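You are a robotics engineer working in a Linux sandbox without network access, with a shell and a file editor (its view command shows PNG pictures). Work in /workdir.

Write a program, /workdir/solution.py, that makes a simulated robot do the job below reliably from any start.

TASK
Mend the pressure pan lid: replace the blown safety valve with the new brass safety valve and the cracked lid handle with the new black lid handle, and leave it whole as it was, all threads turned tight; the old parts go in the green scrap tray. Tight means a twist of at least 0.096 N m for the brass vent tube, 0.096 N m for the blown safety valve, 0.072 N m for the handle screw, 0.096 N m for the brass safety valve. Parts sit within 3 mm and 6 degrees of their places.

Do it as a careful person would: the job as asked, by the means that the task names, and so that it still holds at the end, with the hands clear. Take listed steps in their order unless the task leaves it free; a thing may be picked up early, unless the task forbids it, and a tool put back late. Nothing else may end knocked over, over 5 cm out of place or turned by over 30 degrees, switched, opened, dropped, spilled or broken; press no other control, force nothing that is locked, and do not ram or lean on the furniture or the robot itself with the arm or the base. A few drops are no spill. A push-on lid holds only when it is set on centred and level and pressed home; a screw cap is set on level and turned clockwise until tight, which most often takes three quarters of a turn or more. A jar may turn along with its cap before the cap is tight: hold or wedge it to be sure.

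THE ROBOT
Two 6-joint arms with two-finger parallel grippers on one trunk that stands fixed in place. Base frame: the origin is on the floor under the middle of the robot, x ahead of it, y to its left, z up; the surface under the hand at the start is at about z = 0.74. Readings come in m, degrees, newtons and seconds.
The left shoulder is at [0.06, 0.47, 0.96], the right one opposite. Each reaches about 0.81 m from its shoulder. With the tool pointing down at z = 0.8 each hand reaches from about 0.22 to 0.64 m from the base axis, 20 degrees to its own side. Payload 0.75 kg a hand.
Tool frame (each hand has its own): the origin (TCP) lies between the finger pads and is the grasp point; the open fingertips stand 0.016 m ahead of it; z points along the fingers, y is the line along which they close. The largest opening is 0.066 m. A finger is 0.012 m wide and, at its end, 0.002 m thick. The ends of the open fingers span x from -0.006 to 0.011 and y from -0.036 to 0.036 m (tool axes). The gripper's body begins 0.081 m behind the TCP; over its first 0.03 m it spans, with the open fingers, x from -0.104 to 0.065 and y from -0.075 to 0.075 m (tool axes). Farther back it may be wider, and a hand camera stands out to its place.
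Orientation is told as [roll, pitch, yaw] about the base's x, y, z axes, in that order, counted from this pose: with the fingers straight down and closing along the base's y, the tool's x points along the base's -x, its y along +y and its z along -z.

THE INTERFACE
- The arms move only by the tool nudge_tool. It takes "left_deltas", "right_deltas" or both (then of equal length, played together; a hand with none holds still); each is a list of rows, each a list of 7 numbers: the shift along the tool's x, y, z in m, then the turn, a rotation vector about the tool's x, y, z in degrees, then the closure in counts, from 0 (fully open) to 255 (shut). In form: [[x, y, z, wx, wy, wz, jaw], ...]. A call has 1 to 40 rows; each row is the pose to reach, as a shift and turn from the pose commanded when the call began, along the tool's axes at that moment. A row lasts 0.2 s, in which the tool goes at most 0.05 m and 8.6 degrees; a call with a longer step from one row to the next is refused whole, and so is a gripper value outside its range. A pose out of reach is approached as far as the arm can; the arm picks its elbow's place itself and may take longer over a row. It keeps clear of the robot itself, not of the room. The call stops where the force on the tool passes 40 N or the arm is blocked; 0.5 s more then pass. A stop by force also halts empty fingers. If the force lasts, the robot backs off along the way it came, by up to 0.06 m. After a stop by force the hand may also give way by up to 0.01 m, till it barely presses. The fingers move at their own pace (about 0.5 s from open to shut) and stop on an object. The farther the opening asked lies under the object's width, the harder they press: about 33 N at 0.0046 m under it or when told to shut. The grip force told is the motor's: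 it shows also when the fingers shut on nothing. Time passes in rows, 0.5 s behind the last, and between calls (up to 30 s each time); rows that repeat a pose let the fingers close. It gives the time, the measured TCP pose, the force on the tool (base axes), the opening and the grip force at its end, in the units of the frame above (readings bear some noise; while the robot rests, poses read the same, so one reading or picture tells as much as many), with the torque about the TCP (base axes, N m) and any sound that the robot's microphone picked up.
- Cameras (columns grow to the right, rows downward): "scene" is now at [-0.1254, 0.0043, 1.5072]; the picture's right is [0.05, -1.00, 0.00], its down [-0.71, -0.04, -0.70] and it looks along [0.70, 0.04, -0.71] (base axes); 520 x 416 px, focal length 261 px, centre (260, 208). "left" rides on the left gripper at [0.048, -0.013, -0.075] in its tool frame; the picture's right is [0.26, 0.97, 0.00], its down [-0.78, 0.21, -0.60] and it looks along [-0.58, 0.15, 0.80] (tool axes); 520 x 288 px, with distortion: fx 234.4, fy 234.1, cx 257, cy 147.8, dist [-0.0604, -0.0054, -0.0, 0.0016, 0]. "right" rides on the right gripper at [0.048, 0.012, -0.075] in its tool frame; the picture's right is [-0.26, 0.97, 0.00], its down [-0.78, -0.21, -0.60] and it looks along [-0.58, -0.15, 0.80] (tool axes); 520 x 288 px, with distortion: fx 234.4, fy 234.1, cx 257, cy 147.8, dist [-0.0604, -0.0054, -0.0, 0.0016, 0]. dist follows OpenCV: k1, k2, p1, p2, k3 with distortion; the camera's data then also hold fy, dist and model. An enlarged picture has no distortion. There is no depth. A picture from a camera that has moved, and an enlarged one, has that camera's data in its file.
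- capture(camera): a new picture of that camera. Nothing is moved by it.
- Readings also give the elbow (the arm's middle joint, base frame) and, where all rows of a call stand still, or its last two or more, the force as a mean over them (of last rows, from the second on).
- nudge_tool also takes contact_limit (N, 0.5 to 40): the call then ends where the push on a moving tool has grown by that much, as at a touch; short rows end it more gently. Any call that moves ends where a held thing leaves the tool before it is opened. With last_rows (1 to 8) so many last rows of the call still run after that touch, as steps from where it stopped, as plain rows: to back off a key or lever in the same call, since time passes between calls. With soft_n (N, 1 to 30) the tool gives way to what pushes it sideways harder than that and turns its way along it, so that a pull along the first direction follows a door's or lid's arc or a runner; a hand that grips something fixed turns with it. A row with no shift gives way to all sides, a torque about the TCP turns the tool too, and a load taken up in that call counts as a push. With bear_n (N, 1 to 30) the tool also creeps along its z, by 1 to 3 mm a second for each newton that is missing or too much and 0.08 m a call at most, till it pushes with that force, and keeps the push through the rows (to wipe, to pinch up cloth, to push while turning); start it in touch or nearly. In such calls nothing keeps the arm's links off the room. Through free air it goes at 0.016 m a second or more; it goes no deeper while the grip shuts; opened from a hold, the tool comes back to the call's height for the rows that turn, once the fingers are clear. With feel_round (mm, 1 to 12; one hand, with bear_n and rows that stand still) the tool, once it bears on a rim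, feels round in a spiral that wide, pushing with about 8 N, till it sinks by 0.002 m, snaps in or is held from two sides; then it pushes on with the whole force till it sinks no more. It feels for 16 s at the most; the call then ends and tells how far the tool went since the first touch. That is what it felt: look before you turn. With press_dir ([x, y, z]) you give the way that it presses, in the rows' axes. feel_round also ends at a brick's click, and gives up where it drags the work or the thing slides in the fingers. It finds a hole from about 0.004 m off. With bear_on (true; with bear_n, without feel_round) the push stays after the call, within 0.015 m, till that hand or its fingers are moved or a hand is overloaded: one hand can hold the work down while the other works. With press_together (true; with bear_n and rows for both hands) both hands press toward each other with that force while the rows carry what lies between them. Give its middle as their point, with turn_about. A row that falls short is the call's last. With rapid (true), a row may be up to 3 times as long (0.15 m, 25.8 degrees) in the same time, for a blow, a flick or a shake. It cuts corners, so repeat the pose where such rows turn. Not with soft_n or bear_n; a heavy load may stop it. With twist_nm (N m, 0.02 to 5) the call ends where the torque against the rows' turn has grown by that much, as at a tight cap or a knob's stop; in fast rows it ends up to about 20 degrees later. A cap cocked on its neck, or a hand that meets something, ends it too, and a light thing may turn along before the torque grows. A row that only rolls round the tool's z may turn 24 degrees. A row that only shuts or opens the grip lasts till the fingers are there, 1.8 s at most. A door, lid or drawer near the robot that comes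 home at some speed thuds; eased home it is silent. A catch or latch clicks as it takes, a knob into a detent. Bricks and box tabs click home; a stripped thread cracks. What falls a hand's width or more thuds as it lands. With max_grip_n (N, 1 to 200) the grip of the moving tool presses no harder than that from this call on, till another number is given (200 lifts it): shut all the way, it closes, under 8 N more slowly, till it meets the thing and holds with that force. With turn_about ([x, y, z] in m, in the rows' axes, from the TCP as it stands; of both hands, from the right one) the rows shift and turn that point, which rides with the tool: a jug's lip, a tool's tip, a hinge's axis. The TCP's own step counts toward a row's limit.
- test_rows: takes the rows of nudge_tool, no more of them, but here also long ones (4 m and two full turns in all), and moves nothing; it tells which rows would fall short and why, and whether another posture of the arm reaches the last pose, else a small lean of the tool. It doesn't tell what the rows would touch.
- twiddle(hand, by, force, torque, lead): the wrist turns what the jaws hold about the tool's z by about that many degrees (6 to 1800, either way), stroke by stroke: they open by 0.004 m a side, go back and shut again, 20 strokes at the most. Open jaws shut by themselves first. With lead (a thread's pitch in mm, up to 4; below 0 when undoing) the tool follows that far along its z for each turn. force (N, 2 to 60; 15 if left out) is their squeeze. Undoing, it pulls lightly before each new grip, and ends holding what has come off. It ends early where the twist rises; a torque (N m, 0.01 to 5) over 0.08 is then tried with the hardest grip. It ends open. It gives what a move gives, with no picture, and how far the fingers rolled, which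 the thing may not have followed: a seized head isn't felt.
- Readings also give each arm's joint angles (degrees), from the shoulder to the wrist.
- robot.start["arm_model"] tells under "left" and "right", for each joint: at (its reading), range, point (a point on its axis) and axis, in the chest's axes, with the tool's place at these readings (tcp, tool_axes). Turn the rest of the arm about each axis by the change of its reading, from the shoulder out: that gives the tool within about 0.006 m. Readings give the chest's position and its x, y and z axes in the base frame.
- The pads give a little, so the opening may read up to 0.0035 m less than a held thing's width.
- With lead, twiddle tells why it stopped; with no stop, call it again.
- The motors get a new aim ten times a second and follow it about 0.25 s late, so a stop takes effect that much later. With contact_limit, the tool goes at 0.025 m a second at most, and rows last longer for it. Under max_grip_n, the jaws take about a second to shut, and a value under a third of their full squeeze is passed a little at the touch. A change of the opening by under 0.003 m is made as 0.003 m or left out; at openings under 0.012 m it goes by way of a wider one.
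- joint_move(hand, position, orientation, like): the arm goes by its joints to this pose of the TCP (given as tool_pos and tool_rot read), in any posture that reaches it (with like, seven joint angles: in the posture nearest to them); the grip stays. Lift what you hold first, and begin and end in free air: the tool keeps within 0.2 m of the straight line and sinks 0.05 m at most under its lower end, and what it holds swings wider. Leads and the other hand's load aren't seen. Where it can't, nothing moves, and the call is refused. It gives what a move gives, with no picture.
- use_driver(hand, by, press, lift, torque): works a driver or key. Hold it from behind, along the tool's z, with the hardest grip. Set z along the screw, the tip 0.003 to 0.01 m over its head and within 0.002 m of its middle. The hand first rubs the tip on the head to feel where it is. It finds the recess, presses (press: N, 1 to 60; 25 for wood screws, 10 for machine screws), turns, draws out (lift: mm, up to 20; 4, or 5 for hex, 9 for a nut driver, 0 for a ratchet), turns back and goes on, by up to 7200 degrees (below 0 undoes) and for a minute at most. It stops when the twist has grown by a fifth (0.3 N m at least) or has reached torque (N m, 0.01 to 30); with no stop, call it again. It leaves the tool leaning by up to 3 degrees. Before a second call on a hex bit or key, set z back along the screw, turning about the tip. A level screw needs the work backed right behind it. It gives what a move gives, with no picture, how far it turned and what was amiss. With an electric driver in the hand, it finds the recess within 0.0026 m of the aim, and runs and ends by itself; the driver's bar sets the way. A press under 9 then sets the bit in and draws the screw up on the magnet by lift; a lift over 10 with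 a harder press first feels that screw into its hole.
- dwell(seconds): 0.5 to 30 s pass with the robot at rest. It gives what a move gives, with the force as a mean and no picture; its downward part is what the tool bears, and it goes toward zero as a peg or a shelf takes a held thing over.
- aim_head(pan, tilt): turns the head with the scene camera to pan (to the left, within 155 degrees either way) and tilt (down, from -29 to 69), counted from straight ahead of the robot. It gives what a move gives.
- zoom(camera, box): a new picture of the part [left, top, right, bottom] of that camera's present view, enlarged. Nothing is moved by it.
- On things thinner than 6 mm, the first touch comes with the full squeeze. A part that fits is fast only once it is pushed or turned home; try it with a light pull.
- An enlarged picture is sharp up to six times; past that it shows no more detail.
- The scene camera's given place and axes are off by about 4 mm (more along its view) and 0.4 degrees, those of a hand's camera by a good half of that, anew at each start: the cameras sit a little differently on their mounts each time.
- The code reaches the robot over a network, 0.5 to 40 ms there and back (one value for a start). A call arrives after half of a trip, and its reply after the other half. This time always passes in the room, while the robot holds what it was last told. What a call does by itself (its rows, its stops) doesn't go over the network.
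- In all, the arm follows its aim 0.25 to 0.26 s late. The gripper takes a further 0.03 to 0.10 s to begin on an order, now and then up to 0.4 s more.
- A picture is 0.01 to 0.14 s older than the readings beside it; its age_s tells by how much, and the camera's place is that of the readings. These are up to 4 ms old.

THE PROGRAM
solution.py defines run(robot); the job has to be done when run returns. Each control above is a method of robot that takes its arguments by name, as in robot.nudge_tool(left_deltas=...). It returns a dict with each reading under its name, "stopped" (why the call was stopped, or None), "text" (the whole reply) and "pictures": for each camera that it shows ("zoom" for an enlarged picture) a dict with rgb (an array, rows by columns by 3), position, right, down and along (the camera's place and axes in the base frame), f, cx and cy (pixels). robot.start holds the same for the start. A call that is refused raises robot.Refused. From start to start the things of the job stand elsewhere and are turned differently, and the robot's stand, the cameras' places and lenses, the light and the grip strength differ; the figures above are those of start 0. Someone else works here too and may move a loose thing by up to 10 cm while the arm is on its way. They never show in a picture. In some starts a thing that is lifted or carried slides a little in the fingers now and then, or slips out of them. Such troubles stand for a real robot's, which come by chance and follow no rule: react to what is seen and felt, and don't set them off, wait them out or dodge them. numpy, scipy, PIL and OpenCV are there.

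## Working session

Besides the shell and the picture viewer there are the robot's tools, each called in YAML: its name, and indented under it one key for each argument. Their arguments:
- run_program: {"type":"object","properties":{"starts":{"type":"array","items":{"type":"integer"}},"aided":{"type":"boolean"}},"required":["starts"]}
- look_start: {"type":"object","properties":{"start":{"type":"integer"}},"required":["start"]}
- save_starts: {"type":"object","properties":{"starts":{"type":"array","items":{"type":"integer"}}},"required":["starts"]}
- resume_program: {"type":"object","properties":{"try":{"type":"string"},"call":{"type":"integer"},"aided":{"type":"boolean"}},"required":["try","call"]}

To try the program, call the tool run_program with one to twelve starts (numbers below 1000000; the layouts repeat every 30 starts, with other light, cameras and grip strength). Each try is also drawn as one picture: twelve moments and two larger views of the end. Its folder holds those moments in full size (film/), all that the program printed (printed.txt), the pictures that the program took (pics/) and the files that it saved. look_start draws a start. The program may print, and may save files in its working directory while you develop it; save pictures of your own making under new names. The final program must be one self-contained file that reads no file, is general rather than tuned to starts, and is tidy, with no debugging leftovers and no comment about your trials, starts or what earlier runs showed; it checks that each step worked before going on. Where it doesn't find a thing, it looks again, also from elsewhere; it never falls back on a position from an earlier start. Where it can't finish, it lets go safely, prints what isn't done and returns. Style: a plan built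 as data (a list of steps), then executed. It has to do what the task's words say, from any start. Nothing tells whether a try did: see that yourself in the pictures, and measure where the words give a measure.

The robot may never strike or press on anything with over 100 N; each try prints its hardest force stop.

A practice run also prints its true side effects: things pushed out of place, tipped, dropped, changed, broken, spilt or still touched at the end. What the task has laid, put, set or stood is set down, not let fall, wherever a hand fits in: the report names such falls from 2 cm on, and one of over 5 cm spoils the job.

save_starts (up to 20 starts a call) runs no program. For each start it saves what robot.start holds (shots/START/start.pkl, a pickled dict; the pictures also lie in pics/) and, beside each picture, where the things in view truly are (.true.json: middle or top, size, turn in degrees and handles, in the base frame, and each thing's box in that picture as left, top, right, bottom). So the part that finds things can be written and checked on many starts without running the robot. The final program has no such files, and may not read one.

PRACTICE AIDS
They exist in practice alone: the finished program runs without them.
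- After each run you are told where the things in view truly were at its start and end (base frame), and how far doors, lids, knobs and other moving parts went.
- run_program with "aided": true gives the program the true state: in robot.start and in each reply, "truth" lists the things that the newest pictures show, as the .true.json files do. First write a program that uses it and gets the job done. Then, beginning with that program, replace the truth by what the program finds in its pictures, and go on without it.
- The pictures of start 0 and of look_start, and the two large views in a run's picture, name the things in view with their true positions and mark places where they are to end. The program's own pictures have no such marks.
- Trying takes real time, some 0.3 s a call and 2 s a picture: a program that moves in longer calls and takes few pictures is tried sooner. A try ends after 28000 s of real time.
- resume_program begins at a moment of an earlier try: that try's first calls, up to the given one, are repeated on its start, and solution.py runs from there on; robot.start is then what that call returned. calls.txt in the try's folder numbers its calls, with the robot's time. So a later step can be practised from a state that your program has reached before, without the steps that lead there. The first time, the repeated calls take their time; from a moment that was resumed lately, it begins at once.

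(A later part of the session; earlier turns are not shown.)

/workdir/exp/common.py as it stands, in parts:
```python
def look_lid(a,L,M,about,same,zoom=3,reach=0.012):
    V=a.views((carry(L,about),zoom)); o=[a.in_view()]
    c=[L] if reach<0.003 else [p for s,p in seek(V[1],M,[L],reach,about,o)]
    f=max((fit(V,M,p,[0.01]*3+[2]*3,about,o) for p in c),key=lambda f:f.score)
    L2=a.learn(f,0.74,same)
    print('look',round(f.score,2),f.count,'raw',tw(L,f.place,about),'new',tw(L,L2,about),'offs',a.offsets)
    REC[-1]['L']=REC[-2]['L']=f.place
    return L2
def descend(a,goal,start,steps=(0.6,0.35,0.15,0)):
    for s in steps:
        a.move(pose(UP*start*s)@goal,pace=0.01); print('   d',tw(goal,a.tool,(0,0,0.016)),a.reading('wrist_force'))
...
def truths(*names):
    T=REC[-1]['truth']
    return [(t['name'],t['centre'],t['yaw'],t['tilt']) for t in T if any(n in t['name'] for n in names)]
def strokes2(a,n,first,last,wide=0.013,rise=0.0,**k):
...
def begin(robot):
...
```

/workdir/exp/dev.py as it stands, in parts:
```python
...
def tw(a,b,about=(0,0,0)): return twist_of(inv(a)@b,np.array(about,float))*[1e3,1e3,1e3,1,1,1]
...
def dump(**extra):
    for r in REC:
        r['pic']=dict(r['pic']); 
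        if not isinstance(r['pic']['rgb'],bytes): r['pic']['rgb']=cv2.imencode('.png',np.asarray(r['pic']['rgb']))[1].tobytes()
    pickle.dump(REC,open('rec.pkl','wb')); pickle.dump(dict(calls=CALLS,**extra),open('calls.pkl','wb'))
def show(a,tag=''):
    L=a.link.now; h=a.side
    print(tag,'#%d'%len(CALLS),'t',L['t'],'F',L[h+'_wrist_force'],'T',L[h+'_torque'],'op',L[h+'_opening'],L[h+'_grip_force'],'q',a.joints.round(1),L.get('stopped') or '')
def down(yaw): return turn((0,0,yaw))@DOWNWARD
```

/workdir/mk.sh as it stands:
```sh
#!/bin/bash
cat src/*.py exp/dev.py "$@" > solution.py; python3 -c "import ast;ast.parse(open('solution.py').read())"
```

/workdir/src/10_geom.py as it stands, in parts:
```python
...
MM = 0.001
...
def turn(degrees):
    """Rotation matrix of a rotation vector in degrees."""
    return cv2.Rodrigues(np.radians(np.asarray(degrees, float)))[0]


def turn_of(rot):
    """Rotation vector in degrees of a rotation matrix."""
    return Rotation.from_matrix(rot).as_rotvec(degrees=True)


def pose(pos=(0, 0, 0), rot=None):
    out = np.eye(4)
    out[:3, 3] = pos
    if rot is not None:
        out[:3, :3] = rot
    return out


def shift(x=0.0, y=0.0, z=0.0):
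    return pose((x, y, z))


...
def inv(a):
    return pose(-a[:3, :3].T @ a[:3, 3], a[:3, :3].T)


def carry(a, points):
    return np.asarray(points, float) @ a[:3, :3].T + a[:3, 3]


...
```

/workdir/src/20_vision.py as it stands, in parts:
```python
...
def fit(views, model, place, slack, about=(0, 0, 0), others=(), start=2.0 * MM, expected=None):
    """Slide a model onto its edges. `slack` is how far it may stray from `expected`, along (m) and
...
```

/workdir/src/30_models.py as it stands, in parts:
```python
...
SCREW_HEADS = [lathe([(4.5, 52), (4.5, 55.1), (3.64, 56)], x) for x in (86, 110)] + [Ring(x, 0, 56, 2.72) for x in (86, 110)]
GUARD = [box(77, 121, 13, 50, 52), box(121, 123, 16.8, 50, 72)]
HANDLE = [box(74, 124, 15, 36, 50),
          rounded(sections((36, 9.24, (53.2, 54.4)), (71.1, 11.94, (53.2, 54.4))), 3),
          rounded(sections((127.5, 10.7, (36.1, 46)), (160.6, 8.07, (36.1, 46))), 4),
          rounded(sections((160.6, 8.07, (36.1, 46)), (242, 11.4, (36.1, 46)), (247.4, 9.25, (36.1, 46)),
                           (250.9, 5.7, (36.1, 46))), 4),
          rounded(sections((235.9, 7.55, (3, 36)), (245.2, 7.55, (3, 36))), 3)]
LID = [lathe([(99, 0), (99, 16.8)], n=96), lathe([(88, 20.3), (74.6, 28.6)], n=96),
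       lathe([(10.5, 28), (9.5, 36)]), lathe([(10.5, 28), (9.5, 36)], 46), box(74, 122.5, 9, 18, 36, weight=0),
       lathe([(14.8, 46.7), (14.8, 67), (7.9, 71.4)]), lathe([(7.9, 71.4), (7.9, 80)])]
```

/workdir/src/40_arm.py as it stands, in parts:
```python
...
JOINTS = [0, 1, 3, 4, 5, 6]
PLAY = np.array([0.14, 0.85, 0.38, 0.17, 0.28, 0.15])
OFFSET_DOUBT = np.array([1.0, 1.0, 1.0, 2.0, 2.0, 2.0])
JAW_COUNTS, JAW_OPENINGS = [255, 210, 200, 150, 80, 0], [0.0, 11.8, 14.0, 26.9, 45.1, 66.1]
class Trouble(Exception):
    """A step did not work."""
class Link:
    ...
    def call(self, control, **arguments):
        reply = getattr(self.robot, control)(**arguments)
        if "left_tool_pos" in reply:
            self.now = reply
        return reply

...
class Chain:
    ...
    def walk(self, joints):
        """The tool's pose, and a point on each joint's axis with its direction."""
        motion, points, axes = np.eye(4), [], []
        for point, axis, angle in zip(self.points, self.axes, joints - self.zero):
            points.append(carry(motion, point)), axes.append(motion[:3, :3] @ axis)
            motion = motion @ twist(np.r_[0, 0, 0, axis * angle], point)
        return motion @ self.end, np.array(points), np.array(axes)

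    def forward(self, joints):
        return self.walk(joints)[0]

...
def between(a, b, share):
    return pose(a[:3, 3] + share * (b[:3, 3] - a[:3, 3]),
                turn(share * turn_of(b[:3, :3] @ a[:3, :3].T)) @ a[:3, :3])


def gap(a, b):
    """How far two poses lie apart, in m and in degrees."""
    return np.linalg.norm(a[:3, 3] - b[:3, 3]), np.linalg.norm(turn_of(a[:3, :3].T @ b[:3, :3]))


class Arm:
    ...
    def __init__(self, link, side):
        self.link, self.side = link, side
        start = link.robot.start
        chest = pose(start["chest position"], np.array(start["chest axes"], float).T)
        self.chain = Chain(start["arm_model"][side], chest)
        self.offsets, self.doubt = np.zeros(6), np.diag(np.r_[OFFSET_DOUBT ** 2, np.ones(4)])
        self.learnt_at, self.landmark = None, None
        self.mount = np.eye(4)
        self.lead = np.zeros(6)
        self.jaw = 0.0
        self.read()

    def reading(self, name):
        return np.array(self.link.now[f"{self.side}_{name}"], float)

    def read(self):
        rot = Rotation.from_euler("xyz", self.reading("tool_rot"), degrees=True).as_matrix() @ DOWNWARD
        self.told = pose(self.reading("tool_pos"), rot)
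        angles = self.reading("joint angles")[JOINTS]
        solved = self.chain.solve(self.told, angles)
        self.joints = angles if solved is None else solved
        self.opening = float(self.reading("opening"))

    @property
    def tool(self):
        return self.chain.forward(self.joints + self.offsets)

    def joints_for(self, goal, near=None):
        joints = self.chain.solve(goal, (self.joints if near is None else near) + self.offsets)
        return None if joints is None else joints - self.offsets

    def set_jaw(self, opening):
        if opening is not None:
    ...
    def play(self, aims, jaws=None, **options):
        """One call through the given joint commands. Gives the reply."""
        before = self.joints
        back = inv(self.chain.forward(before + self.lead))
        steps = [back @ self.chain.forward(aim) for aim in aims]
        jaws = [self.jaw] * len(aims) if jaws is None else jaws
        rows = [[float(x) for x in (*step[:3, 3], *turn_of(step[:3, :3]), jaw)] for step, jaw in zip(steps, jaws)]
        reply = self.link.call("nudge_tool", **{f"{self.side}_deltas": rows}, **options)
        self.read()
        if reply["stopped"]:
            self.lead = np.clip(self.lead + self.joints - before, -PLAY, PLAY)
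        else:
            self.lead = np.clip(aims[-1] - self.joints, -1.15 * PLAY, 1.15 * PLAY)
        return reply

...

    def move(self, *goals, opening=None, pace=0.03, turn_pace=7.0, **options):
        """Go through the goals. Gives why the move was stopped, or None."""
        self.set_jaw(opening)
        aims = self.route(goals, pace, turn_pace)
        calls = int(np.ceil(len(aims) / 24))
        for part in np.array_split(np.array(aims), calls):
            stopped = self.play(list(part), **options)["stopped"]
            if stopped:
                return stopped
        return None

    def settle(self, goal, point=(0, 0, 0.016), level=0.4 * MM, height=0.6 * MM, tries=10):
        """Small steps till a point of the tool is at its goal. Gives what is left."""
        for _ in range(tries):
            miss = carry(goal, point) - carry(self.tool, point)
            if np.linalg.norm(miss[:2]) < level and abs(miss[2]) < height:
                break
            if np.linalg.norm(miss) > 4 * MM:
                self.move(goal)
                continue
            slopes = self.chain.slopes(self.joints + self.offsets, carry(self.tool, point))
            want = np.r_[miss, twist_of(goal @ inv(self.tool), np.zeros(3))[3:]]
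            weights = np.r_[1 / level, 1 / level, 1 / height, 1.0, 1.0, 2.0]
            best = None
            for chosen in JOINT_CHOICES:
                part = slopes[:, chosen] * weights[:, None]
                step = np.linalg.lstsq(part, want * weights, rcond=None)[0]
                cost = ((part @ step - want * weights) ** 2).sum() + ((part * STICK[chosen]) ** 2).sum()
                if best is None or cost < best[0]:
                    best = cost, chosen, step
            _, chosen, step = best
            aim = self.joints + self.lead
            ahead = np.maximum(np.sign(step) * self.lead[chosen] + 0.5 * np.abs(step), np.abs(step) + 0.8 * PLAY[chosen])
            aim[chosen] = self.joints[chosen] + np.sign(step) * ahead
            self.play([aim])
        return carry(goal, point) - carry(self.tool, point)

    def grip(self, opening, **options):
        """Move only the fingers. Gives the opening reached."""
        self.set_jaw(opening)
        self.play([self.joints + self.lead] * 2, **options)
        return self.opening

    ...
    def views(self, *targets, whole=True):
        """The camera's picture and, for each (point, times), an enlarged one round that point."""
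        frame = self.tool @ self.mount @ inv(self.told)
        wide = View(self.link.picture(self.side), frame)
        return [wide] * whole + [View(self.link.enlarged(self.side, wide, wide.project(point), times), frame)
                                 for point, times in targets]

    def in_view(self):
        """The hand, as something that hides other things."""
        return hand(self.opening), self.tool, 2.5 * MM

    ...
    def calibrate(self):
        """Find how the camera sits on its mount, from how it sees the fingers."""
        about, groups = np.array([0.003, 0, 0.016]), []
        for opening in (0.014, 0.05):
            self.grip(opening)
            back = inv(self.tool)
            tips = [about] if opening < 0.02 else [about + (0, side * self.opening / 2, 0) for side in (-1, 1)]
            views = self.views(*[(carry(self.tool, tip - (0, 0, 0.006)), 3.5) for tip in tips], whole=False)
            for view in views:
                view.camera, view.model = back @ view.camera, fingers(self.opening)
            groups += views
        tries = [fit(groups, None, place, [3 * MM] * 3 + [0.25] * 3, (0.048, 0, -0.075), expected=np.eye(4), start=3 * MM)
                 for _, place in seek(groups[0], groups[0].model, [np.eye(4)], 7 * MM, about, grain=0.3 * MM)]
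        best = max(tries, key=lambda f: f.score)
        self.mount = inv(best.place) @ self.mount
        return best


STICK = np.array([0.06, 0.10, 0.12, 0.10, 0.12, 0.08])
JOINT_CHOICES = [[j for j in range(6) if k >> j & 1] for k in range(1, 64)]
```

View /workdir/view/a.png

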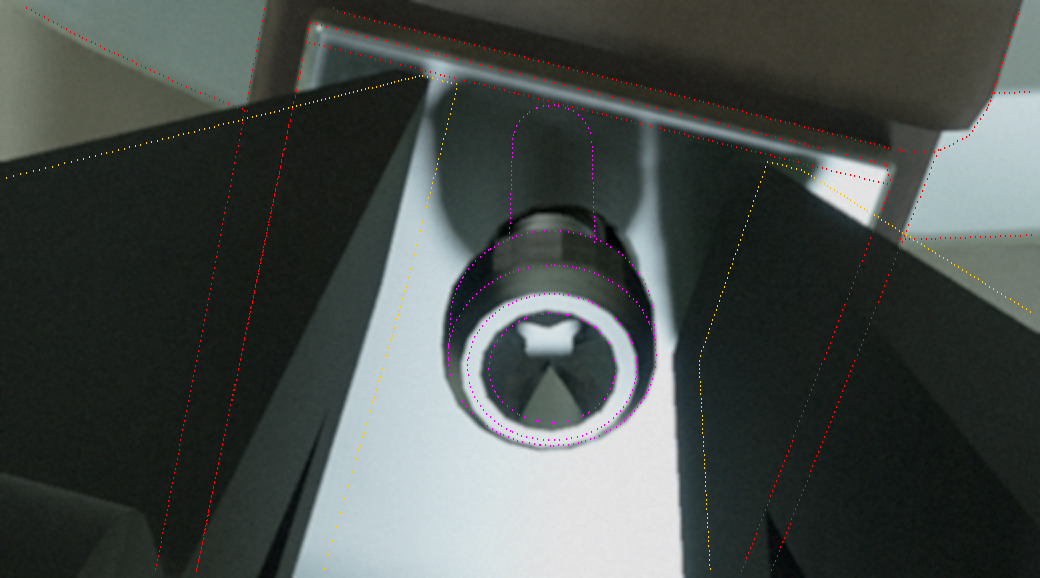

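```bash
cd /workdir; python3 - <<'E'
s=open('src/40_arm.py').read()
s=s.replace('''PLAY = np.array([0.14, 0.85, 0.38, 0.17, 0.28, 0.15])
''','''LEAD_UP = np.array([0.10, 0.52, 0.32, 0.10, 0.12, 0.10])
LEAD_DOWN = np.array([0.10, 0.98, 0.30, 0.10, 0.12, 0.10])
SOFTNESS = np.array([0.2, 0.44, 0.35, 0.0, 0.0, 0.0])
''')
a=s.index('        self.opening = float(self.reading("opening"))'); b=s.index('    @property\n    def tool')
s=s[:a]+'''        self.opening = float(self.reading("opening"))
        self.force = self.reading("mean force" if f"{self.side}_mean force" in self.link.now else "wrist_force")
        wrist = self.chain.walk(self.joints)[1][4]
        self.lead = -SOFTNESS * np.degrees(self.force @ self.chain.slopes(self.joints, wrist)[:3])

'''+s[b:]
s=s.replace("        self.lead = np.zeros(6)\n","")
a=s.index('        before = self.joints\n'); b=s.index('    def move(')
s=s[:a]+'''        back = inv(self.chain.forward(self.joints + self.lead))
        steps = [back @ self.chain.forward(aim) for aim in aims]
        jaws = [self.jaw] * len(aims) if jaws is None else jaws
        return self.rows([(*step[:3, 3], *turn_of(step[:3, :3]), jaw) for step, jaw in zip(steps, jaws)], **options)

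    def rows(self, rows, **options):
        reply = self.link.call("nudge_tool", **{f"{self.side}_deltas": [[float(x) for x in row] for row in rows]},
                               **options)
        self.read()
        return reply

    def route(self, goals, pace, turn_pace):
        """Joint commands along straight lines through the goals, each joint led by what it sticks."""
        aims, here, joints, lead = [], self.tool, self.joints, self.lead
        for goal in goals:
            length, angle = gap(here, goal)
            rows = int(max(1, np.ceil(length / pace), np.ceil(angle / turn_pace)))
            for row in range(1, rows + 1):
                reached = self.joints_for(between(here, goal, row / rows), joints)
                if reached is None:
                    raise Trouble(f"a place is out of the {self.side} arm's reach")
                way = reached - joints
                lead = lead + np.minimum(np.abs(way) * rows / 0.1, 1) * (np.where(way > 0, LEAD_UP, -LEAD_DOWN) - lead)
                aims.append(reached + lead)
                joints = reached
            here = goal
        return aims

'''+s[b:]
a=s.index('    def settle('); b=s.index('    def grip(')
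s=s[:a]+'''    def relax(self):
        """Take the strain off the joints, so that they don't creep on."""
        self.play([self.joints] * 3)

    def settle(self, goal, point=(0, 0, 0.016), level=0.5 * MM, height=0.6 * MM, tries=10):
        """Small steps till a point of the tool is at its goal. Gives what is left."""
        for _ in range(tries):
            here = carry(self.tool, point)
            miss = carry(goal, point) - here
            if np.linalg.norm(miss[:2]) < level and abs(miss[2]) < height:
                break
            slopes = self.chain.slopes(self.joints + self.offsets, here)
            want = np.r_[miss, turn_of(goal[:3, :3] @ self.tool[:3, :3].T)]
            weights = np.r_[1 / level, 1 / level, 1 / height, 1.0, 1.0, 1.0]
            best = None
            for chosen in JOINT_CHOICES:
                part = slopes[:, chosen] * weights[:, None]
                step = np.linalg.lstsq(part, want * weights, rcond=None)[0]
                cost = ((part @ step - want * weights) ** 2).sum() + ((part * STICK[chosen]) ** 2).sum()
                if best is None or cost < best[0]:
                    best = cost, chosen, step
            _, chosen, step = best
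            aim = self.joints.copy()
            aim[chosen] += 0.8 * step + np.where(step > 0, LEAD_UP[chosen], -LEAD_DOWN[chosen]) * (SOFTNESS[chosen] > 0)
            self.play([aim] * 2)
        return carry(goal, point) - carry(self.tool, point)

'''+s[b:]
s=s.replace("STICK = np.array([0.06, 0.10, 0.12, 0.10, 0.12, 0.08])","STICK = np.array([0.08, 0.12, 0.12, 0.10, 0.10, 0.10])")
s=s.replace("self.mount = inv(best.place) @ self.mount","self.mount = shift(0.6 * MM, 0, -0.8 * MM) @ inv(best.place) @ self.mount")
open('src/40_arm.py','w').write(s)
E
cat > exp/e11.py <<'E'
def run(robot):
  try:
    t0=_time.time()
    link,a,b,L=begin(robot); M=LID+HANDLE+GUARD+SCREW_HEADS; about=np.array([0.098,0,0.052])
    def at(h,lean=22,x=110): return L@shift(x*MM,0,(52+h)*MM)@pose(rot=turn((0,-lean,0))@down(180))@shift(z=-0.016)
    a.move(pose(a.tool[:3,3],down(45)),at(80),opening=0.03); show(a)
    L=look_lid(a,L,M,about,False,reach=0.02)
    a.move(at(28),opening=0.013); L=look_lid(a,L,M,about,True)
    descend(a,at(4),0.024,(0.3,0)); print(a.settle(at(1.5))*1e3); a.relax(); show(a)
    L=look_lid(a,L,M,about,True,reach=0); print(tw(at(0),a.tool,(0,0,0.016))); L0=L
    for ang in (15,-15,22,-22,30,-30):
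        rows=[[0,0,0,0,0,ang*s,a.jaw] for s in (0.5,1,1,1,0.5,0)]
        a.rows(rows)
        V=a.views((carry(L,about),3)); f=fit(V,M,L,[0.01]*3+[2]*3,about,[a.in_view()]); L=f.place
        print(ang,round(f.score,2),'seat in tool',carry(inv(a.tool)@L,(0.11,0,0.052))*1e3,'lid moved',tw(L0,L,about))
    for i in range(14):
        if i%3==0:
            if i: L=look_lid(a,L,M,about,False,reach=0)
            print('settle',a.settle(at(1.5+i*0.4))*1e3); a.relax()
        r=strokes2(a,6,22,-22); 
        V=a.views((carry(L,(0.110,0,0.056)),4),whole=False); print(link.now['t'],tw(at(0),a.tool,(0,0,0.016))[:3],[x[1:] for x in truths('handle screw')],'real',round(_time.time()-t0))
  finally: dump()
E
./mk.sh exp/common.py exp/e11.py
```

```text
(no output)
```

run_program:
  starts: [5,1,0]
  aided: true

```text
start 5: the program ran to its end; ended at 241 s after 134 calls; force stops 0; side effects: none; picture: runs/014_start5/film.png
truly, at the start (base frame, m): pressure pan lid middle [0.421, 0.212, 0.76], turned -87.0 degrees; black lid handle middle [0.46, 0.572, 0.773], turned -2.0 degrees; steel hand guard middle [0.425, 0.124, 0.801], turned -87.0 degrees; brass vent tube middle [0.42, 0.224, 0.787], turned -87.0 degrees; small whistle weight middle [0.42, 0.224, 0.802], turned -87.0 degrees; brass safety valve middle [0.311, 0.43, 0.753], turned -100.0 degrees; handle screw middle [0.424, 0.138, 0.785], turned -87.0 degrees; handle screw middle [0.425, 0.114, 0.785], turned -87.0 degrees; blown safety valve middle [0.422, 0.178, 0.779], turned -87.0 degrees; cracked lid handle middle [0.427, 0.08, 0.769], turned -87.0 degrees; scrap tray top [0.437, -0.151, 0.744], turned -87.0 degrees; green scrap tray middle [0.437, -0.151, 0.755], turned -87.0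 degrees; cross screwdriver middle [0.456, 0.445, 0.759], turned -2.0 degrees; repair tray middle [0.458, 0.507, 0.76], turned -92.0 degrees
truly, at the end (base frame, m): pressure pan lid middle [0.428, 0.202, 0.76], turned -80.0 degrees; black lid handle middle [0.46, 0.572, 0.773], turned -2.0 degrees; steel hand guard middle [0.443, 0.114, 0.801], turned -80.0 degrees; small whistle weight middle [0.426, 0.213, 0.802], turned -80.0 degrees; brass safety valve middle [0.311, 0.43, 0.753], turned -100.0 degrees; handle screw middle [0.444, 0.104, 0.785], turned -6.0 degrees; cracked lid handle middle [0.45, 0.071, 0.769], turned -80.0 degrees; scrap tray top [0.437, -0.151, 0.744], turned -87.0 degrees; green scrap tray middle [0.437, -0.151, 0.755], turned -87.0 degrees; cross screwdriver middle [0.456, 0.445, 0.759], turned -2.0 degrees; pan lid leaflet middle [0.782, 0.138, 0.873], turned -95.0 degrees; repair tray middle [0.458, 0.507, 0.76], turned -92.0 degrees
96 -0.86 16.09] lid moved [ 0.12  0.03 -0.24 -2.   -1.18  0.22]
-22 0.72 seat in tool [ 0.98 -0.81 16.33] lid moved [ 0.29 -0.28 -0.47 -2.19 -1.21 -0.02]
30 0.75 seat in tool [ 0.92 -1.53 16.25] lid moved [ 0.05 -0.08 -0.61 -2.09 -1.05 -0.04]
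-30 0.78 seat in tool [ 0.64 -1.05 19.95] lid moved [ 0.4  -0.35 -4.49 -0.21 -1.7  -0.72]
settle [ 0.23  0.32 -1.2 ]
50.3 [ 0.86 -2.   -5.35] [([0.425, 0.133, 0.785], -86.0, 0), ([0.427, 0.109, 0.785], -24.0, 0)] real 83
63.1 [ 0.5  -1.83 -4.92] [([0.425, 0.133, 0.785], -86.0, 0), ([0.427, 0.109, 0.785], -22.0, 0)] real 92
75.0 [ 1.3  -0.53 -4.65] [([0.424, 0.132, 0.785], -87.0, 0), ([0.426, 0.108, 0.785], -15.0, 0)] real 104
look 0.37 324 raw [ 1.43 -0.25  0.83 -0.05 -1.14  0.63] new [ 0.   -2.19  2.14  0.22  1.7   0.91] offs [ 0.16 -0.92  1.36  1.7   1.56  1.41]
settle [-0.21  0.3  -0.08]
93.2 [ 3.26  0.8  -3.02] [([0.43, 0.129, 0.785], -84.0, 0), ([0.433, 0.105, 0.785], -10.0, 0)] real 119
104.7 [ 2.48  1.1  -2.97] [([0.431, 0.129, 0.785], -83.0, 0), ([0.434, 0.105, 0.785], -8.0, 0)] real 131
117.3 [ 2.97  1.32 -3.02] [([0.431, 0.129, 0.785], -83.0, 0), ([0.434, 0.105, 0.785], -9.0, 0)] real 144
look 0.09 174 raw [-1.73 -2.94 -6.36  0.17 -0.5   0.3 ] new [-1.81 -3.24 -5.94  0.    0.    0.23] offs [ 0.18 -1.01  1.43  1.69  1.58  1.38]
settle [-2.39  1.29 -5.03]
139.9 [ 6.4  -3.11 -9.28] [([0.431, 0.128, 0.785], -83.0, 0), ([0.434, 0.104, 0.785], -9.0, 0)] real 169
152.7 [  7.18  -3.23 -10.35] [([0.431, 0.128, 0.785], -83.0, 0), ([0.434, 0.104, 0.785], -9.0, 0)] real 176
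164.0 [  7.43  -3.32 -10.81] [([0.431, 0.128, 0.785], -83.0, 0), ([0.434, 0.104, 0.785], -9.0, 0)] real 182
look 0.12 191 raw [-1.76 -1.09  0.42  0.38 -0.43  0.81] new [-1.28 -1.34  1.81  0.    0.    0.74] offs [ 0.23 -1.2   1.47  1.68  1.62  1.39]
settle [-0.65  1.77 -2.85]
187.2 [ 4.83 -0.98 -7.62] [([0.44, 0.128, 0.785], -80.0, 0), ([0.444, 0.105, 0.785], -6.0, 0)] real 231
199.1 [ 5.54 -1.6  -7.87] [([0.44, 0.128, 0.785], -80.0, 0), ([0.444, 0.105, 0.785], -6.0, 0)] real 242
211.7 [ 5.7  -1.29 -7.8 ] [([0.44, 0.128, 0.785], -80.0, 0), ([0.444, 0.104, 0.785], -6.0, 0)] real 257
look 0.06 214 raw [-2.24 -4.74  1.23 -0.01  0.12  0.28] new [-2.21 -4.71  1.45  0.    0.    0.27] offs [ 0.24 -1.23  1.48  1.68  1.61  1.39]
settle [-0.13  0.01 -0.12]
229.0 [ 2.51  0.45 -6.17] [([0.44, 0.128, 0.785], -80.0, 0), ([0.444, 0.104, 0.785], -6.0, 0)] real 268
241.2 [ 2.87 -0.07 -6.22] [([0.44, 0.128, 0.785], -80.0, 0), ([0.444, 0.104, 0.785], -6.0, 0)] real 275

start 1: the program ran to its end; ended at 243 s after 150 calls; force stops 0; side effects: none; picture: runs/014_start1/film.png
truly, at the start (base frame, m): pressure pan lid middle [0.484, 0.082, 0.76], turned -119.0 degrees; black lid handle middle [0.471, 0.443, 0.773], turned 7.0 degrees; steel hand guard middle [0.441, 0.005, 0.801], turned -119.0 degrees; small whistle weight middle [0.489, 0.092, 0.802], turned -119.0 degrees; cracked lid handle middle [0.419, -0.034, 0.769], turned -119.0 degrees; scrap tray top [0.469, -0.243, 0.744], turned -87.0 degrees; green scrap tray middle [0.469, -0.243, 0.755], turned -87.0 degrees; cross screwdriver middle [0.486, 0.317, 0.759], turned 7.0 degrees
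truly, at the end (base frame, m): pressure pan lid middle [0.486, 0.077, 0.76], turned -113.0 degrees; black lid handle middle [0.471, 0.443, 0.773], turned 7.0 degrees; steel hand guard middle [0.451, -0.004, 0.801], turned -113.0 degrees; small whistle weight middle [0.491, 0.088, 0.802], turned -113.0 degrees; handle screw middle [0.457, 0.009, 0.785], turned -113.0 degrees; handle screw middle [0.447, -0.013, 0.785], turned -113.0 degrees; cracked lid handle middle [0.434, -0.044, 0.769], turned -113.0 degrees; scrap tray top [0.469, -0.243, 0.744], turned -87.0 degrees; green scrap tray middle [0.469, -0.243, 0.755], turned -87.0 degrees; cross screwdriver middle [0.486, 0.317, 0.759], turned 7.0 degrees; pan lid leaflet middle [0.825, 0.055, 0.873], turned -89.0 degrees; repair tray middle [0.479, 0.379, 0.76], turned -83.0 degrees
79 seat in tool [-9.07  2.53 29.17] lid moved [-0.1   1.07  3.69 -2.61  1.14 -0.29]
22 0.68 seat in tool [-7.69  2.83 31.27] lid moved [ 0.17  0.85  1.16 -4.26 -0.42  0.44]
-22 0.76 seat in tool [-8.03  3.22 30.22] lid moved [-0.02  1.12  2.49 -4.25  0.52  0.1 ]
30 0.77 seat in tool [-9.83  2.56 31.79] lid moved [ 0.38  1.2   3.56 -3.94  1.18  0.4 ]
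-30 0.75 seat in tool [-9.28  1.65 30.07] lid moved [ 0.2   0.7   4.13 -3.33  1.37 -0.29]
settle [ 0.18  0.3  -0.07]
53.4 [ 2.9   0.04 -5.51] [([0.45, 0.013, 0.785], -117.0, 0), ([0.439, -0.009, 0.785], -117.0, 0)] real 105
63.8 [ 1.85  0.95 -2.54] [([0.453, 0.011, 0.785], -115.0, 0), ([0.443, -0.011, 0.785], -115.0, 0)] real 117
74.0 [ 1.22  0.96 -2.24] [([0.454, 0.01, 0.785], -114.0, 0), ([0.444, -0.012, 0.785], -114.0, 0)] real 126
look 0.43 321 raw [ 0.12 -0.62 -7.48 -0.06 -0.55  2.88] new [ 0.78 -0.77 -6.29  3.31 -1.41  1.68] offs [ 0.05  0.59 -0.04 -2.75 -0.35 -1.28]
settle [ 0.29  1.51 -4.21]
96.4 [ 1.92 -2.06 -9.31] [([0.45, 0.013, 0.785], -116.0, 0), ([0.44, -0.009, 0.785], -116.0, 0)] real 156
106.3 [  2.46  -2.35 -10.72] [([0.451, 0.012, 0.785], -116.0, 0), ([0.441, -0.009, 0.785], -116.0, 0)] real 163
118.1 [ 1.65 -0.94 -9.1 ] [([0.451, 0.012, 0.785], -116.0, 0), ([0.441, -0.009, 0.785], -116.0, 0)] real 170
look 0.43 502 raw [-0.5  -4.2  -4.09  0.22  0.1   0.45] new [-0.1  -2.73 -1.25  0.    0.    0.73] offs [ 0.05  0.38 -0.17 -2.77 -0.43 -1.  ]
settle [-2.48  2.15 -8.83]
140.3 [  5.54  -4.37 -14.53] [([0.455, 0.01, 0.785], -114.0, 0), ([0.445, -0.012, 0.785], -114.0, 0)] real 196
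151.7 [  6.22  -5.64 -15.9 ] [([0.455, 0.01, 0.785], -114.0, 0), ([0.445, -0.012, 0.785], -114.0, 0)] real 202
163.5 [  8.45  -6.8  -18.76] [([0.455, 0.01, 0.785], -114.0, 0), ([0.445, -0.012, 0.785], -114.0, 0)] real 210
look 0.42 313 raw [ 0.51 -3.08  1.73 -0.09 -1.26  0.49] new [-0.36 -4.5   2.19  0.    0.   -0.59] offs [ 0.05  0.21  0.02 -2.88 -0.09 -2.  ]
settle [ 0.19  0.94 -1.98]
185.2 [ 3.62 -2.29 -9.03] [([0.445, -0.012, 0.785], -114.0, 0)] real 255
196.9 [  4.81  -2.89 -10.71] [([0.445, -0.012, 0.785], -114.0, 0)] real 267
208.4 [  5.57  -2.73 -11.16] [([0.444, -0.012, 0.785], -114.0, 0)] real 279
look 0.27 367 raw [ 0.67 -0.76 -6.64  0.42 -0.4   1.4 ] new [ 0.72 -0.27 -4.3   0.    0.    1.1 ] offs [ 0.06  0.01 -0.04 -2.92  0.05 -2.25]
settle [-0.86  1.52 -7.44]
230.4 [  7.13  -1.02 -12.82] [([0.446, -0.013, 0.785], -114.0, 0)] real 338
242.6 [  6.84  -1.55 -14.76] [([0.447, -0.013, 0.785], -113.0, 0)] real 360

start 0: the program ran to its end; ended at 235 s after 131 calls; force stops 0; side effects: none; picture: runs/014_start0/film.png
truly, at the start (base frame, m): pressure pan lid middle [0.438, 0.129, 0.76], turned -87.0 degrees; black lid handle middle [0.442, 0.469, 0.773], turned -2.0 degrees; steel hand guard middle [0.442, 0.041, 0.801], turned -87.0 degrees; small whistle weight middle [0.437, 0.14, 0.802], turned -87.0 degrees; handle screw middle [0.441, 0.055, 0.785], turned -87.0 degrees; cracked lid handle middle [0.444, -0.003, 0.769], turned -87.0 degrees; scrap tray top [0.463, -0.25, 0.744], turned -79.0 degrees; green scrap tray middle [0.463, -0.25, 0.755], turned -79.0 degrees; cross screwdriver middle [0.437, 0.343, 0.759], turned -2.0 degrees; repair tray middle [0.44, 0.405, 0.76], turned -92.0 degrees
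truly, at the end (base frame, m): pressure pan lid middle [0.433, 0.119, 0.76], turned -85.0 degrees; black lid handle middle [0.442, 0.469, 0.773], turned -2.0 degrees; steel hand guard middle [0.44, 0.031, 0.801], turned -85.0 degrees; brass vent tube middle [0.432, 0.131, 0.787], turned -85.0 degrees; small whistle weight middle [0.432, 0.131, 0.802], turned -85.0 degrees; handle screw middle [0.439, 0.045, 0.785], turned -85.0 degrees; handle screw middle [0.441, 0.021, 0.785], turned -49.0 degrees; cracked lid handle middle [0.444, -0.013, 0.769], turned -85.0 degrees; scrap tray top [0.463, -0.25, 0.744], turned -79.0 degrees; green scrap tray middle [0.463, -0.25, 0.755], turned -79.0 degrees; pan lid leaflet middle [0.758, 0.094, 0.873], turned -84.0 degrees; cross screwdriver middle [0.437, 0.343, 0.759], turned -2.0 degrees; repair tray middle [0.44, 0.405, 0.76], turned -92.0 degrees
.81 17.81] lid moved [-0.14  0.04  0.59 -0.49 -0.77  0.15]
-22 0.81 seat in tool [-0.79  2.52 18.03] lid moved [-0.03  0.05  0.72 -0.83 -0.75  0.11]
30 0.83 seat in tool [-0.31  2.56 18.94] lid moved [ 0.19  0.08  0.61 -0.86 -0.77  0.17]
-30 0.82 seat in tool [-0.96  3.06 18.64] lid moved [ 0.5   0.3   0.96 -1.06 -0.9   0.23]
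settle [-0.05  0.41 -0.37]
53.0 [-0.02 -1.82 -2.8 ] [([0.441, 0.051, 0.785], -86.0, 0), ([0.443, 0.027, 0.785], -86.0, 0)] real 65
65.0 [-0.34 -0.71 -2.37] [([0.443, 0.049, 0.785], -85.0, 0), ([0.445, 0.025, 0.785], -84.0, 0)] real 76
77.3 [ 0.01 -0.43 -2.74] [([0.44, 0.049, 0.785], -85.0, 0), ([0.442, 0.025, 0.785], -85.0, 0)] real 85
look 0.29 415 raw [-0.52 -0.12 -2.62 -0.63 -2.7  -0.11] new [-2.49 -0.82 -0.76  1.07  0.89  0.36] offs [ 0.04 -0.41  0.2   0.56 -0.64  0.77]
settle [-1.54  0.55 -0.44]
99.0 [ 3.14 -3.09 -4.61] [([0.441, 0.047, 0.785], -85.0, 0), ([0.443, 0.023, 0.785], -52.0, 0)] real 105
111.6 [ 2.1  -2.51 -3.5 ] [([0.439, 0.046, 0.785], -85.0, 0), ([0.441, 0.022, 0.785], -49.0, 0)] real 115
124.0 [ 2.21 -2.47 -3.55] [([0.439, 0.045, 0.785], -85.0, 0), ([0.441, 0.021, 0.785], -49.0, 0)] real 124
look 0.24 354 raw [-0.02  1.76  4.25 -0.95 -0.12 -2.92] new [-0.36  1.99  2.72  0.    0.   -2.98] offs [-0.   -0.23  0.15  0.6  -0.67  0.62]
settle [-0.03  0.18 -0.23]
142.8 [ 1.27 -1.63 -4.29] [([0.439, 0.045, 0.785], -85.0, 0), ([0.441, 0.021, 0.785], -49.0, 0)] real 136
154.8 [ 1.1  -1.91 -4.99] [([0.439, 0.045, 0.785], -85.0, 0), ([0.441, 0.021, 0.785], -49.0, 0)] real 143
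166.8 [ 1.71 -1.92 -5.31] [([0.439, 0.045, 0.785], -85.0, 0), ([0.441, 0.021, 0.785], -49.0, 0)] real 149
look 0.18 382 raw [-0.23  1.93  1.05 -0.52 -0.48 -1.57] new [-0.76  2.23 -0.19  0.    0.   -1.29] offs [-0.03 -0.13  0.2   0.51 -0.81  0.88]
settle [-0.32 -0.17  0.6 ]
179.3 [ 4.01 -2.25 -6.64] [([0.439, 0.045, 0.785], -85.0, 0), ([0.441, 0.021, 0.785], -49.0, 0)] real 157
191.1 [ 4.   -1.41 -6.53] [([0.439, 0.045, 0.785], -85.0, 0), ([0.441, 0.021, 0.785], -49.0, 0)] real 163
203.7 [ 4.27 -1.62 -6.96] [([0.439, 0.045, 0.785], -85.0, 0), ([0.441, 0.021, 0.785], -49.0, 0)] real 171
look 0.19 336 raw [ 0.75 -0.32  2.45 -0.79 -1.1  -0.66] new [ 0.05 -0.19  1.1   0.    0.   -0.42] offs [-0.06 -0.04  0.28  0.42 -0.93  1.09]
settle [0.1  0.03 0.48]
222.2 [ 4.11 -1.14 -6.9 ] [([0.439, 0.045, 0.785], -85.0, 0), ([0.441, 0.021, 0.785], -49.0, 0)] real 182
234.7 [ 3.43 -0.73 -6.3 ] [([0.439, 0.045, 0.785], -85.0, 0), ([0.441, 0.021, 0.785], -49.0, 0)] real 189
```

```bash
cd /workdir; for s in 5 1 0; do cut -c1-200 runs/014_start$s/printed.txt | head -17; done
```

```text
mount 0.7468025730969307 [-1.   -0.27 -2.72  0.05 -0.14  0.05]
 #9 t 10.1 F [-4.6, 3.7, 1.3] T [0.15, 0.1, -0.09] op 0.0299 0.2 q [ 37.3  26.1  90.2  21.2  51.8 118.4] 
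look 0.73 980 raw [-0.35  2.53 -1.53  3.19  0.66 -3.5 ] new [  1.96 -11.42   0.32   0.     0.    -2.26] offs [-0.04 -0.15  0.06  2.13  1.97  1.  ]
look 0.83 256 raw [ 0.13 -0.25 -0.52  0.19  0.47 -0.34] new [ 1.53 -0.52 -0.44  0.    0.   -0.79] offs [ 0.02 -0.06 -0.08  2.43  2.05  0.43]
   d [ 4.14  0.28 -7.76  0.04  0.37  0.29] [-1.   0.3  2.7]
   d [ 0.49 -0.33  0.55  0.17  0.16  0.26] [ 0.6 -1.4  2.9]
[ 0.08  0.28 -0.44]
 #20 t 17.0 F [-0.4, -0.4, -0.3] T [-0.09, -0.14, 0.12] op 0.013 0.1 q [ 38.4  33.2  95.   23.6  39.  109.7] 
look 0.75 258 raw [ 0.49  0.19  2.22 -0.91 -1.68  1.04] new [-2.67 -2.22  0.95  0.    0.    1.27] offs [ 0.06 -0.39  0.71  1.95  1.79  0.93]
[-1.27  0.68  0.3  -0.32 -0.87  1.04]
15 0.76 seat in tool [ 0.13 -1.63 16.07] lid moved [ 0.13 -0.27 -0.64 -1.23 -0.84 -0.01]
-15 0.73 seat in tool [ 1.52 -1.99 15.62] lid moved [ 0.21  0.06 -0.23 -1.79 -1.28  0.01]
22 0.72 seat in tool [ 0.96 -0.86 16.09] lid moved [ 0.12  0.03 -0.24 -2.   -1.18  0.22]
-22 0.72 seat in tool [ 0.98 -0.81 16.33] lid moved [ 0.29 -0.28 -0.47 -2.19 -1.21 -0.02]
30 0.75 seat in tool [ 0.92 -1.53 16.25] lid moved [ 0.05 -0.08 -0.61 -2.09 -1.05 -0.04]
-30 0.78 seat in tool [ 0.64 -1.05 19.95] lid moved [ 0.4  -0.35 -4.49 -0.21 -1.7  -0.72]
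settle [ 0.23  0.32 -1.2 ]
mount 0.78303919461889 [ 2.66  0.3  -4.79  0.09  0.25 -0.31]
 #9 t 9.2 F [-11.6, 10.4, -1.3] T [0.02, -0.08, 0.04] op 0.0307 0.1 q [ 44.1  54.3  39.2  21.5  81.5 103. ] 
look 0.69 1043 raw [ 7.16 -1.19  9.43 -0.61 -3.15  0.67] new [-6.76  1.23  0.47  0.    0.    0.16] offs [ 0.07  0.41  0.19 -3.14 -0.21 -0.34]
look 0.73 203 raw [-2.64  0.34  1.6  -0.27 -0.43  0.04] new [-2.93  0.61  0.54  0.    0.    0.13] offs [ 0.07  0.49  0.23 -3.24 -0.36 -0.28]
   d [  9.24  -1.95 -12.51   0.32   1.01   0.24] [ 4.6 -3.4 11.6]
   d [  8.44  -6.69 -12.84   1.85   0.42   1.24] [  9.4 -10.1   3.8]
[ -4.46   2.47 -16.27]
 #27 t 23.0 F [8.2, -6.9, 1.6] T [0.19, 0.09, -0.14] op 0.013 0.6 q [43.  56.  46.  26.3 71.3 97.5] 
look 0.69 361 raw [-1.18  1.27 -0.47 -0.51  0.85  0.84] new [-0.13  2.32 -0.66  0.    0.    1.21] offs [ 0.06  0.67 -0.02 -2.99 -0.52 -0.  ]
[  8.78  -3.56 -16.62   1.45   1.22   1.77]
15 0.76 seat in tool [-8.54  2.8  30.8 ] lid moved [-0.    0.39  1.98 -0.62  0.63  0.01]
-15 0.79 seat in tool [-9.07  2.53 29.17] lid moved [-0.1   1.07  3.69 -2.61  1.14 -0.29]
22 0.68 seat in tool [-7.69  2.83 31.27] lid moved [ 0.17  0.85  1.16 -4.26 -0.42  0.44]
-22 0.76 seat in tool [-8.03  3.22 30.22] lid moved [-0.02  1.12  2.49 -4.25  0.52  0.1 ]
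30 0.77 seat in tool [-9.83  2.56 31.79] lid moved [ 0.38  1.2   3.56 -3.94  1.18  0.4 ]
-30 0.75 seat in tool [-9.28  1.65 30.07] lid moved [ 0.2   0.7   4.13 -3.33  1.37 -0.29]
settle [ 0.18  0.3  -0.07]
mount 0.7879794949945581 [-0.84  2.32 -0.04 -0.04  0.13  0.29]
 #9 t 9.0 F [-7.4, 7.5, 0.1] T [0.14, 0.07, -0.1] op 0.03 0.1 q [ 43.7  38.5  68.4  17.3  58.6 129.2] 
look 0.8 1001 raw [-3.54  0.35 -2.03  0.31  0.88 -2.08] new [ 0.56 -0.56  0.03  0.    0.   -1.61] offs [-0.02 -0.07 -0.08  0.85 -0.3   0.13]
look 0.78 422 raw [ 0.04  0.33  0.33 -0.06  1.14  0.02] new [ 3.2   1.66 -0.02  0.    0.    0.02] offs [ 0.05  0.39 -0.81  1.05 -0.34  0.11]
   d [ 1.21 -0.51 -6.06 -0.04  0.06  0.24] [ 0.1 -0.3  2.9]
   d [-2.36  0.94  0.81 -0.33 -0.35 -0.05] [-4.5  5.5  2.3]
[0.02 0.05 1.46]
 #27 t 22.7 F [2.2, -1.4, -1.5] T [0.06, 0.2, -0.03] op 0.0129 0.0 q [ 43.6  45.5  71.4  19.3  49.4 123.6] 
look 0.83 365 raw [ 0.03 -0.1  -0.41 -0.56 -0.37  0.15] new [-1.07 -0.24  0.02  0.    0.    0.25] offs [ 0.03  0.15 -0.44  0.95 -0.51  0.18]
[ 0.87  0.12 -1.08  0.32  0.09  0.02]
15 0.81 seat in tool [ 0.06  1.28 17.21] lid moved [ 0.05  0.07  0.26 -0.52 -0.75  0.08]
-15 0.81 seat in tool [-0.33  1.22 17.31] lid moved [-0.06  0.21  0.53 -0.42 -0.73  0.04]
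22 0.81 seat in tool [-0.51  1.81 17.81] lid moved [-0.14  0.04  0.59 -0.49 -0.77  0.15]
-22 0.81 seat in tool [-0.79  2.52 18.03] lid moved [-0.03  0.05  0.72 -0.83 -0.75  0.11]
30 0.83 seat in tool [-0.31  2.56 18.94] lid moved [ 0.19  0.08  0.61 -0.86 -0.77  0.17]
-30 0.82 seat in tool [-0.96  3.06 18.64] lid moved [ 0.5   0.3   0.96 -1.06 -0.9   0.23]
settle [-0.05  0.41 -0.37]
```

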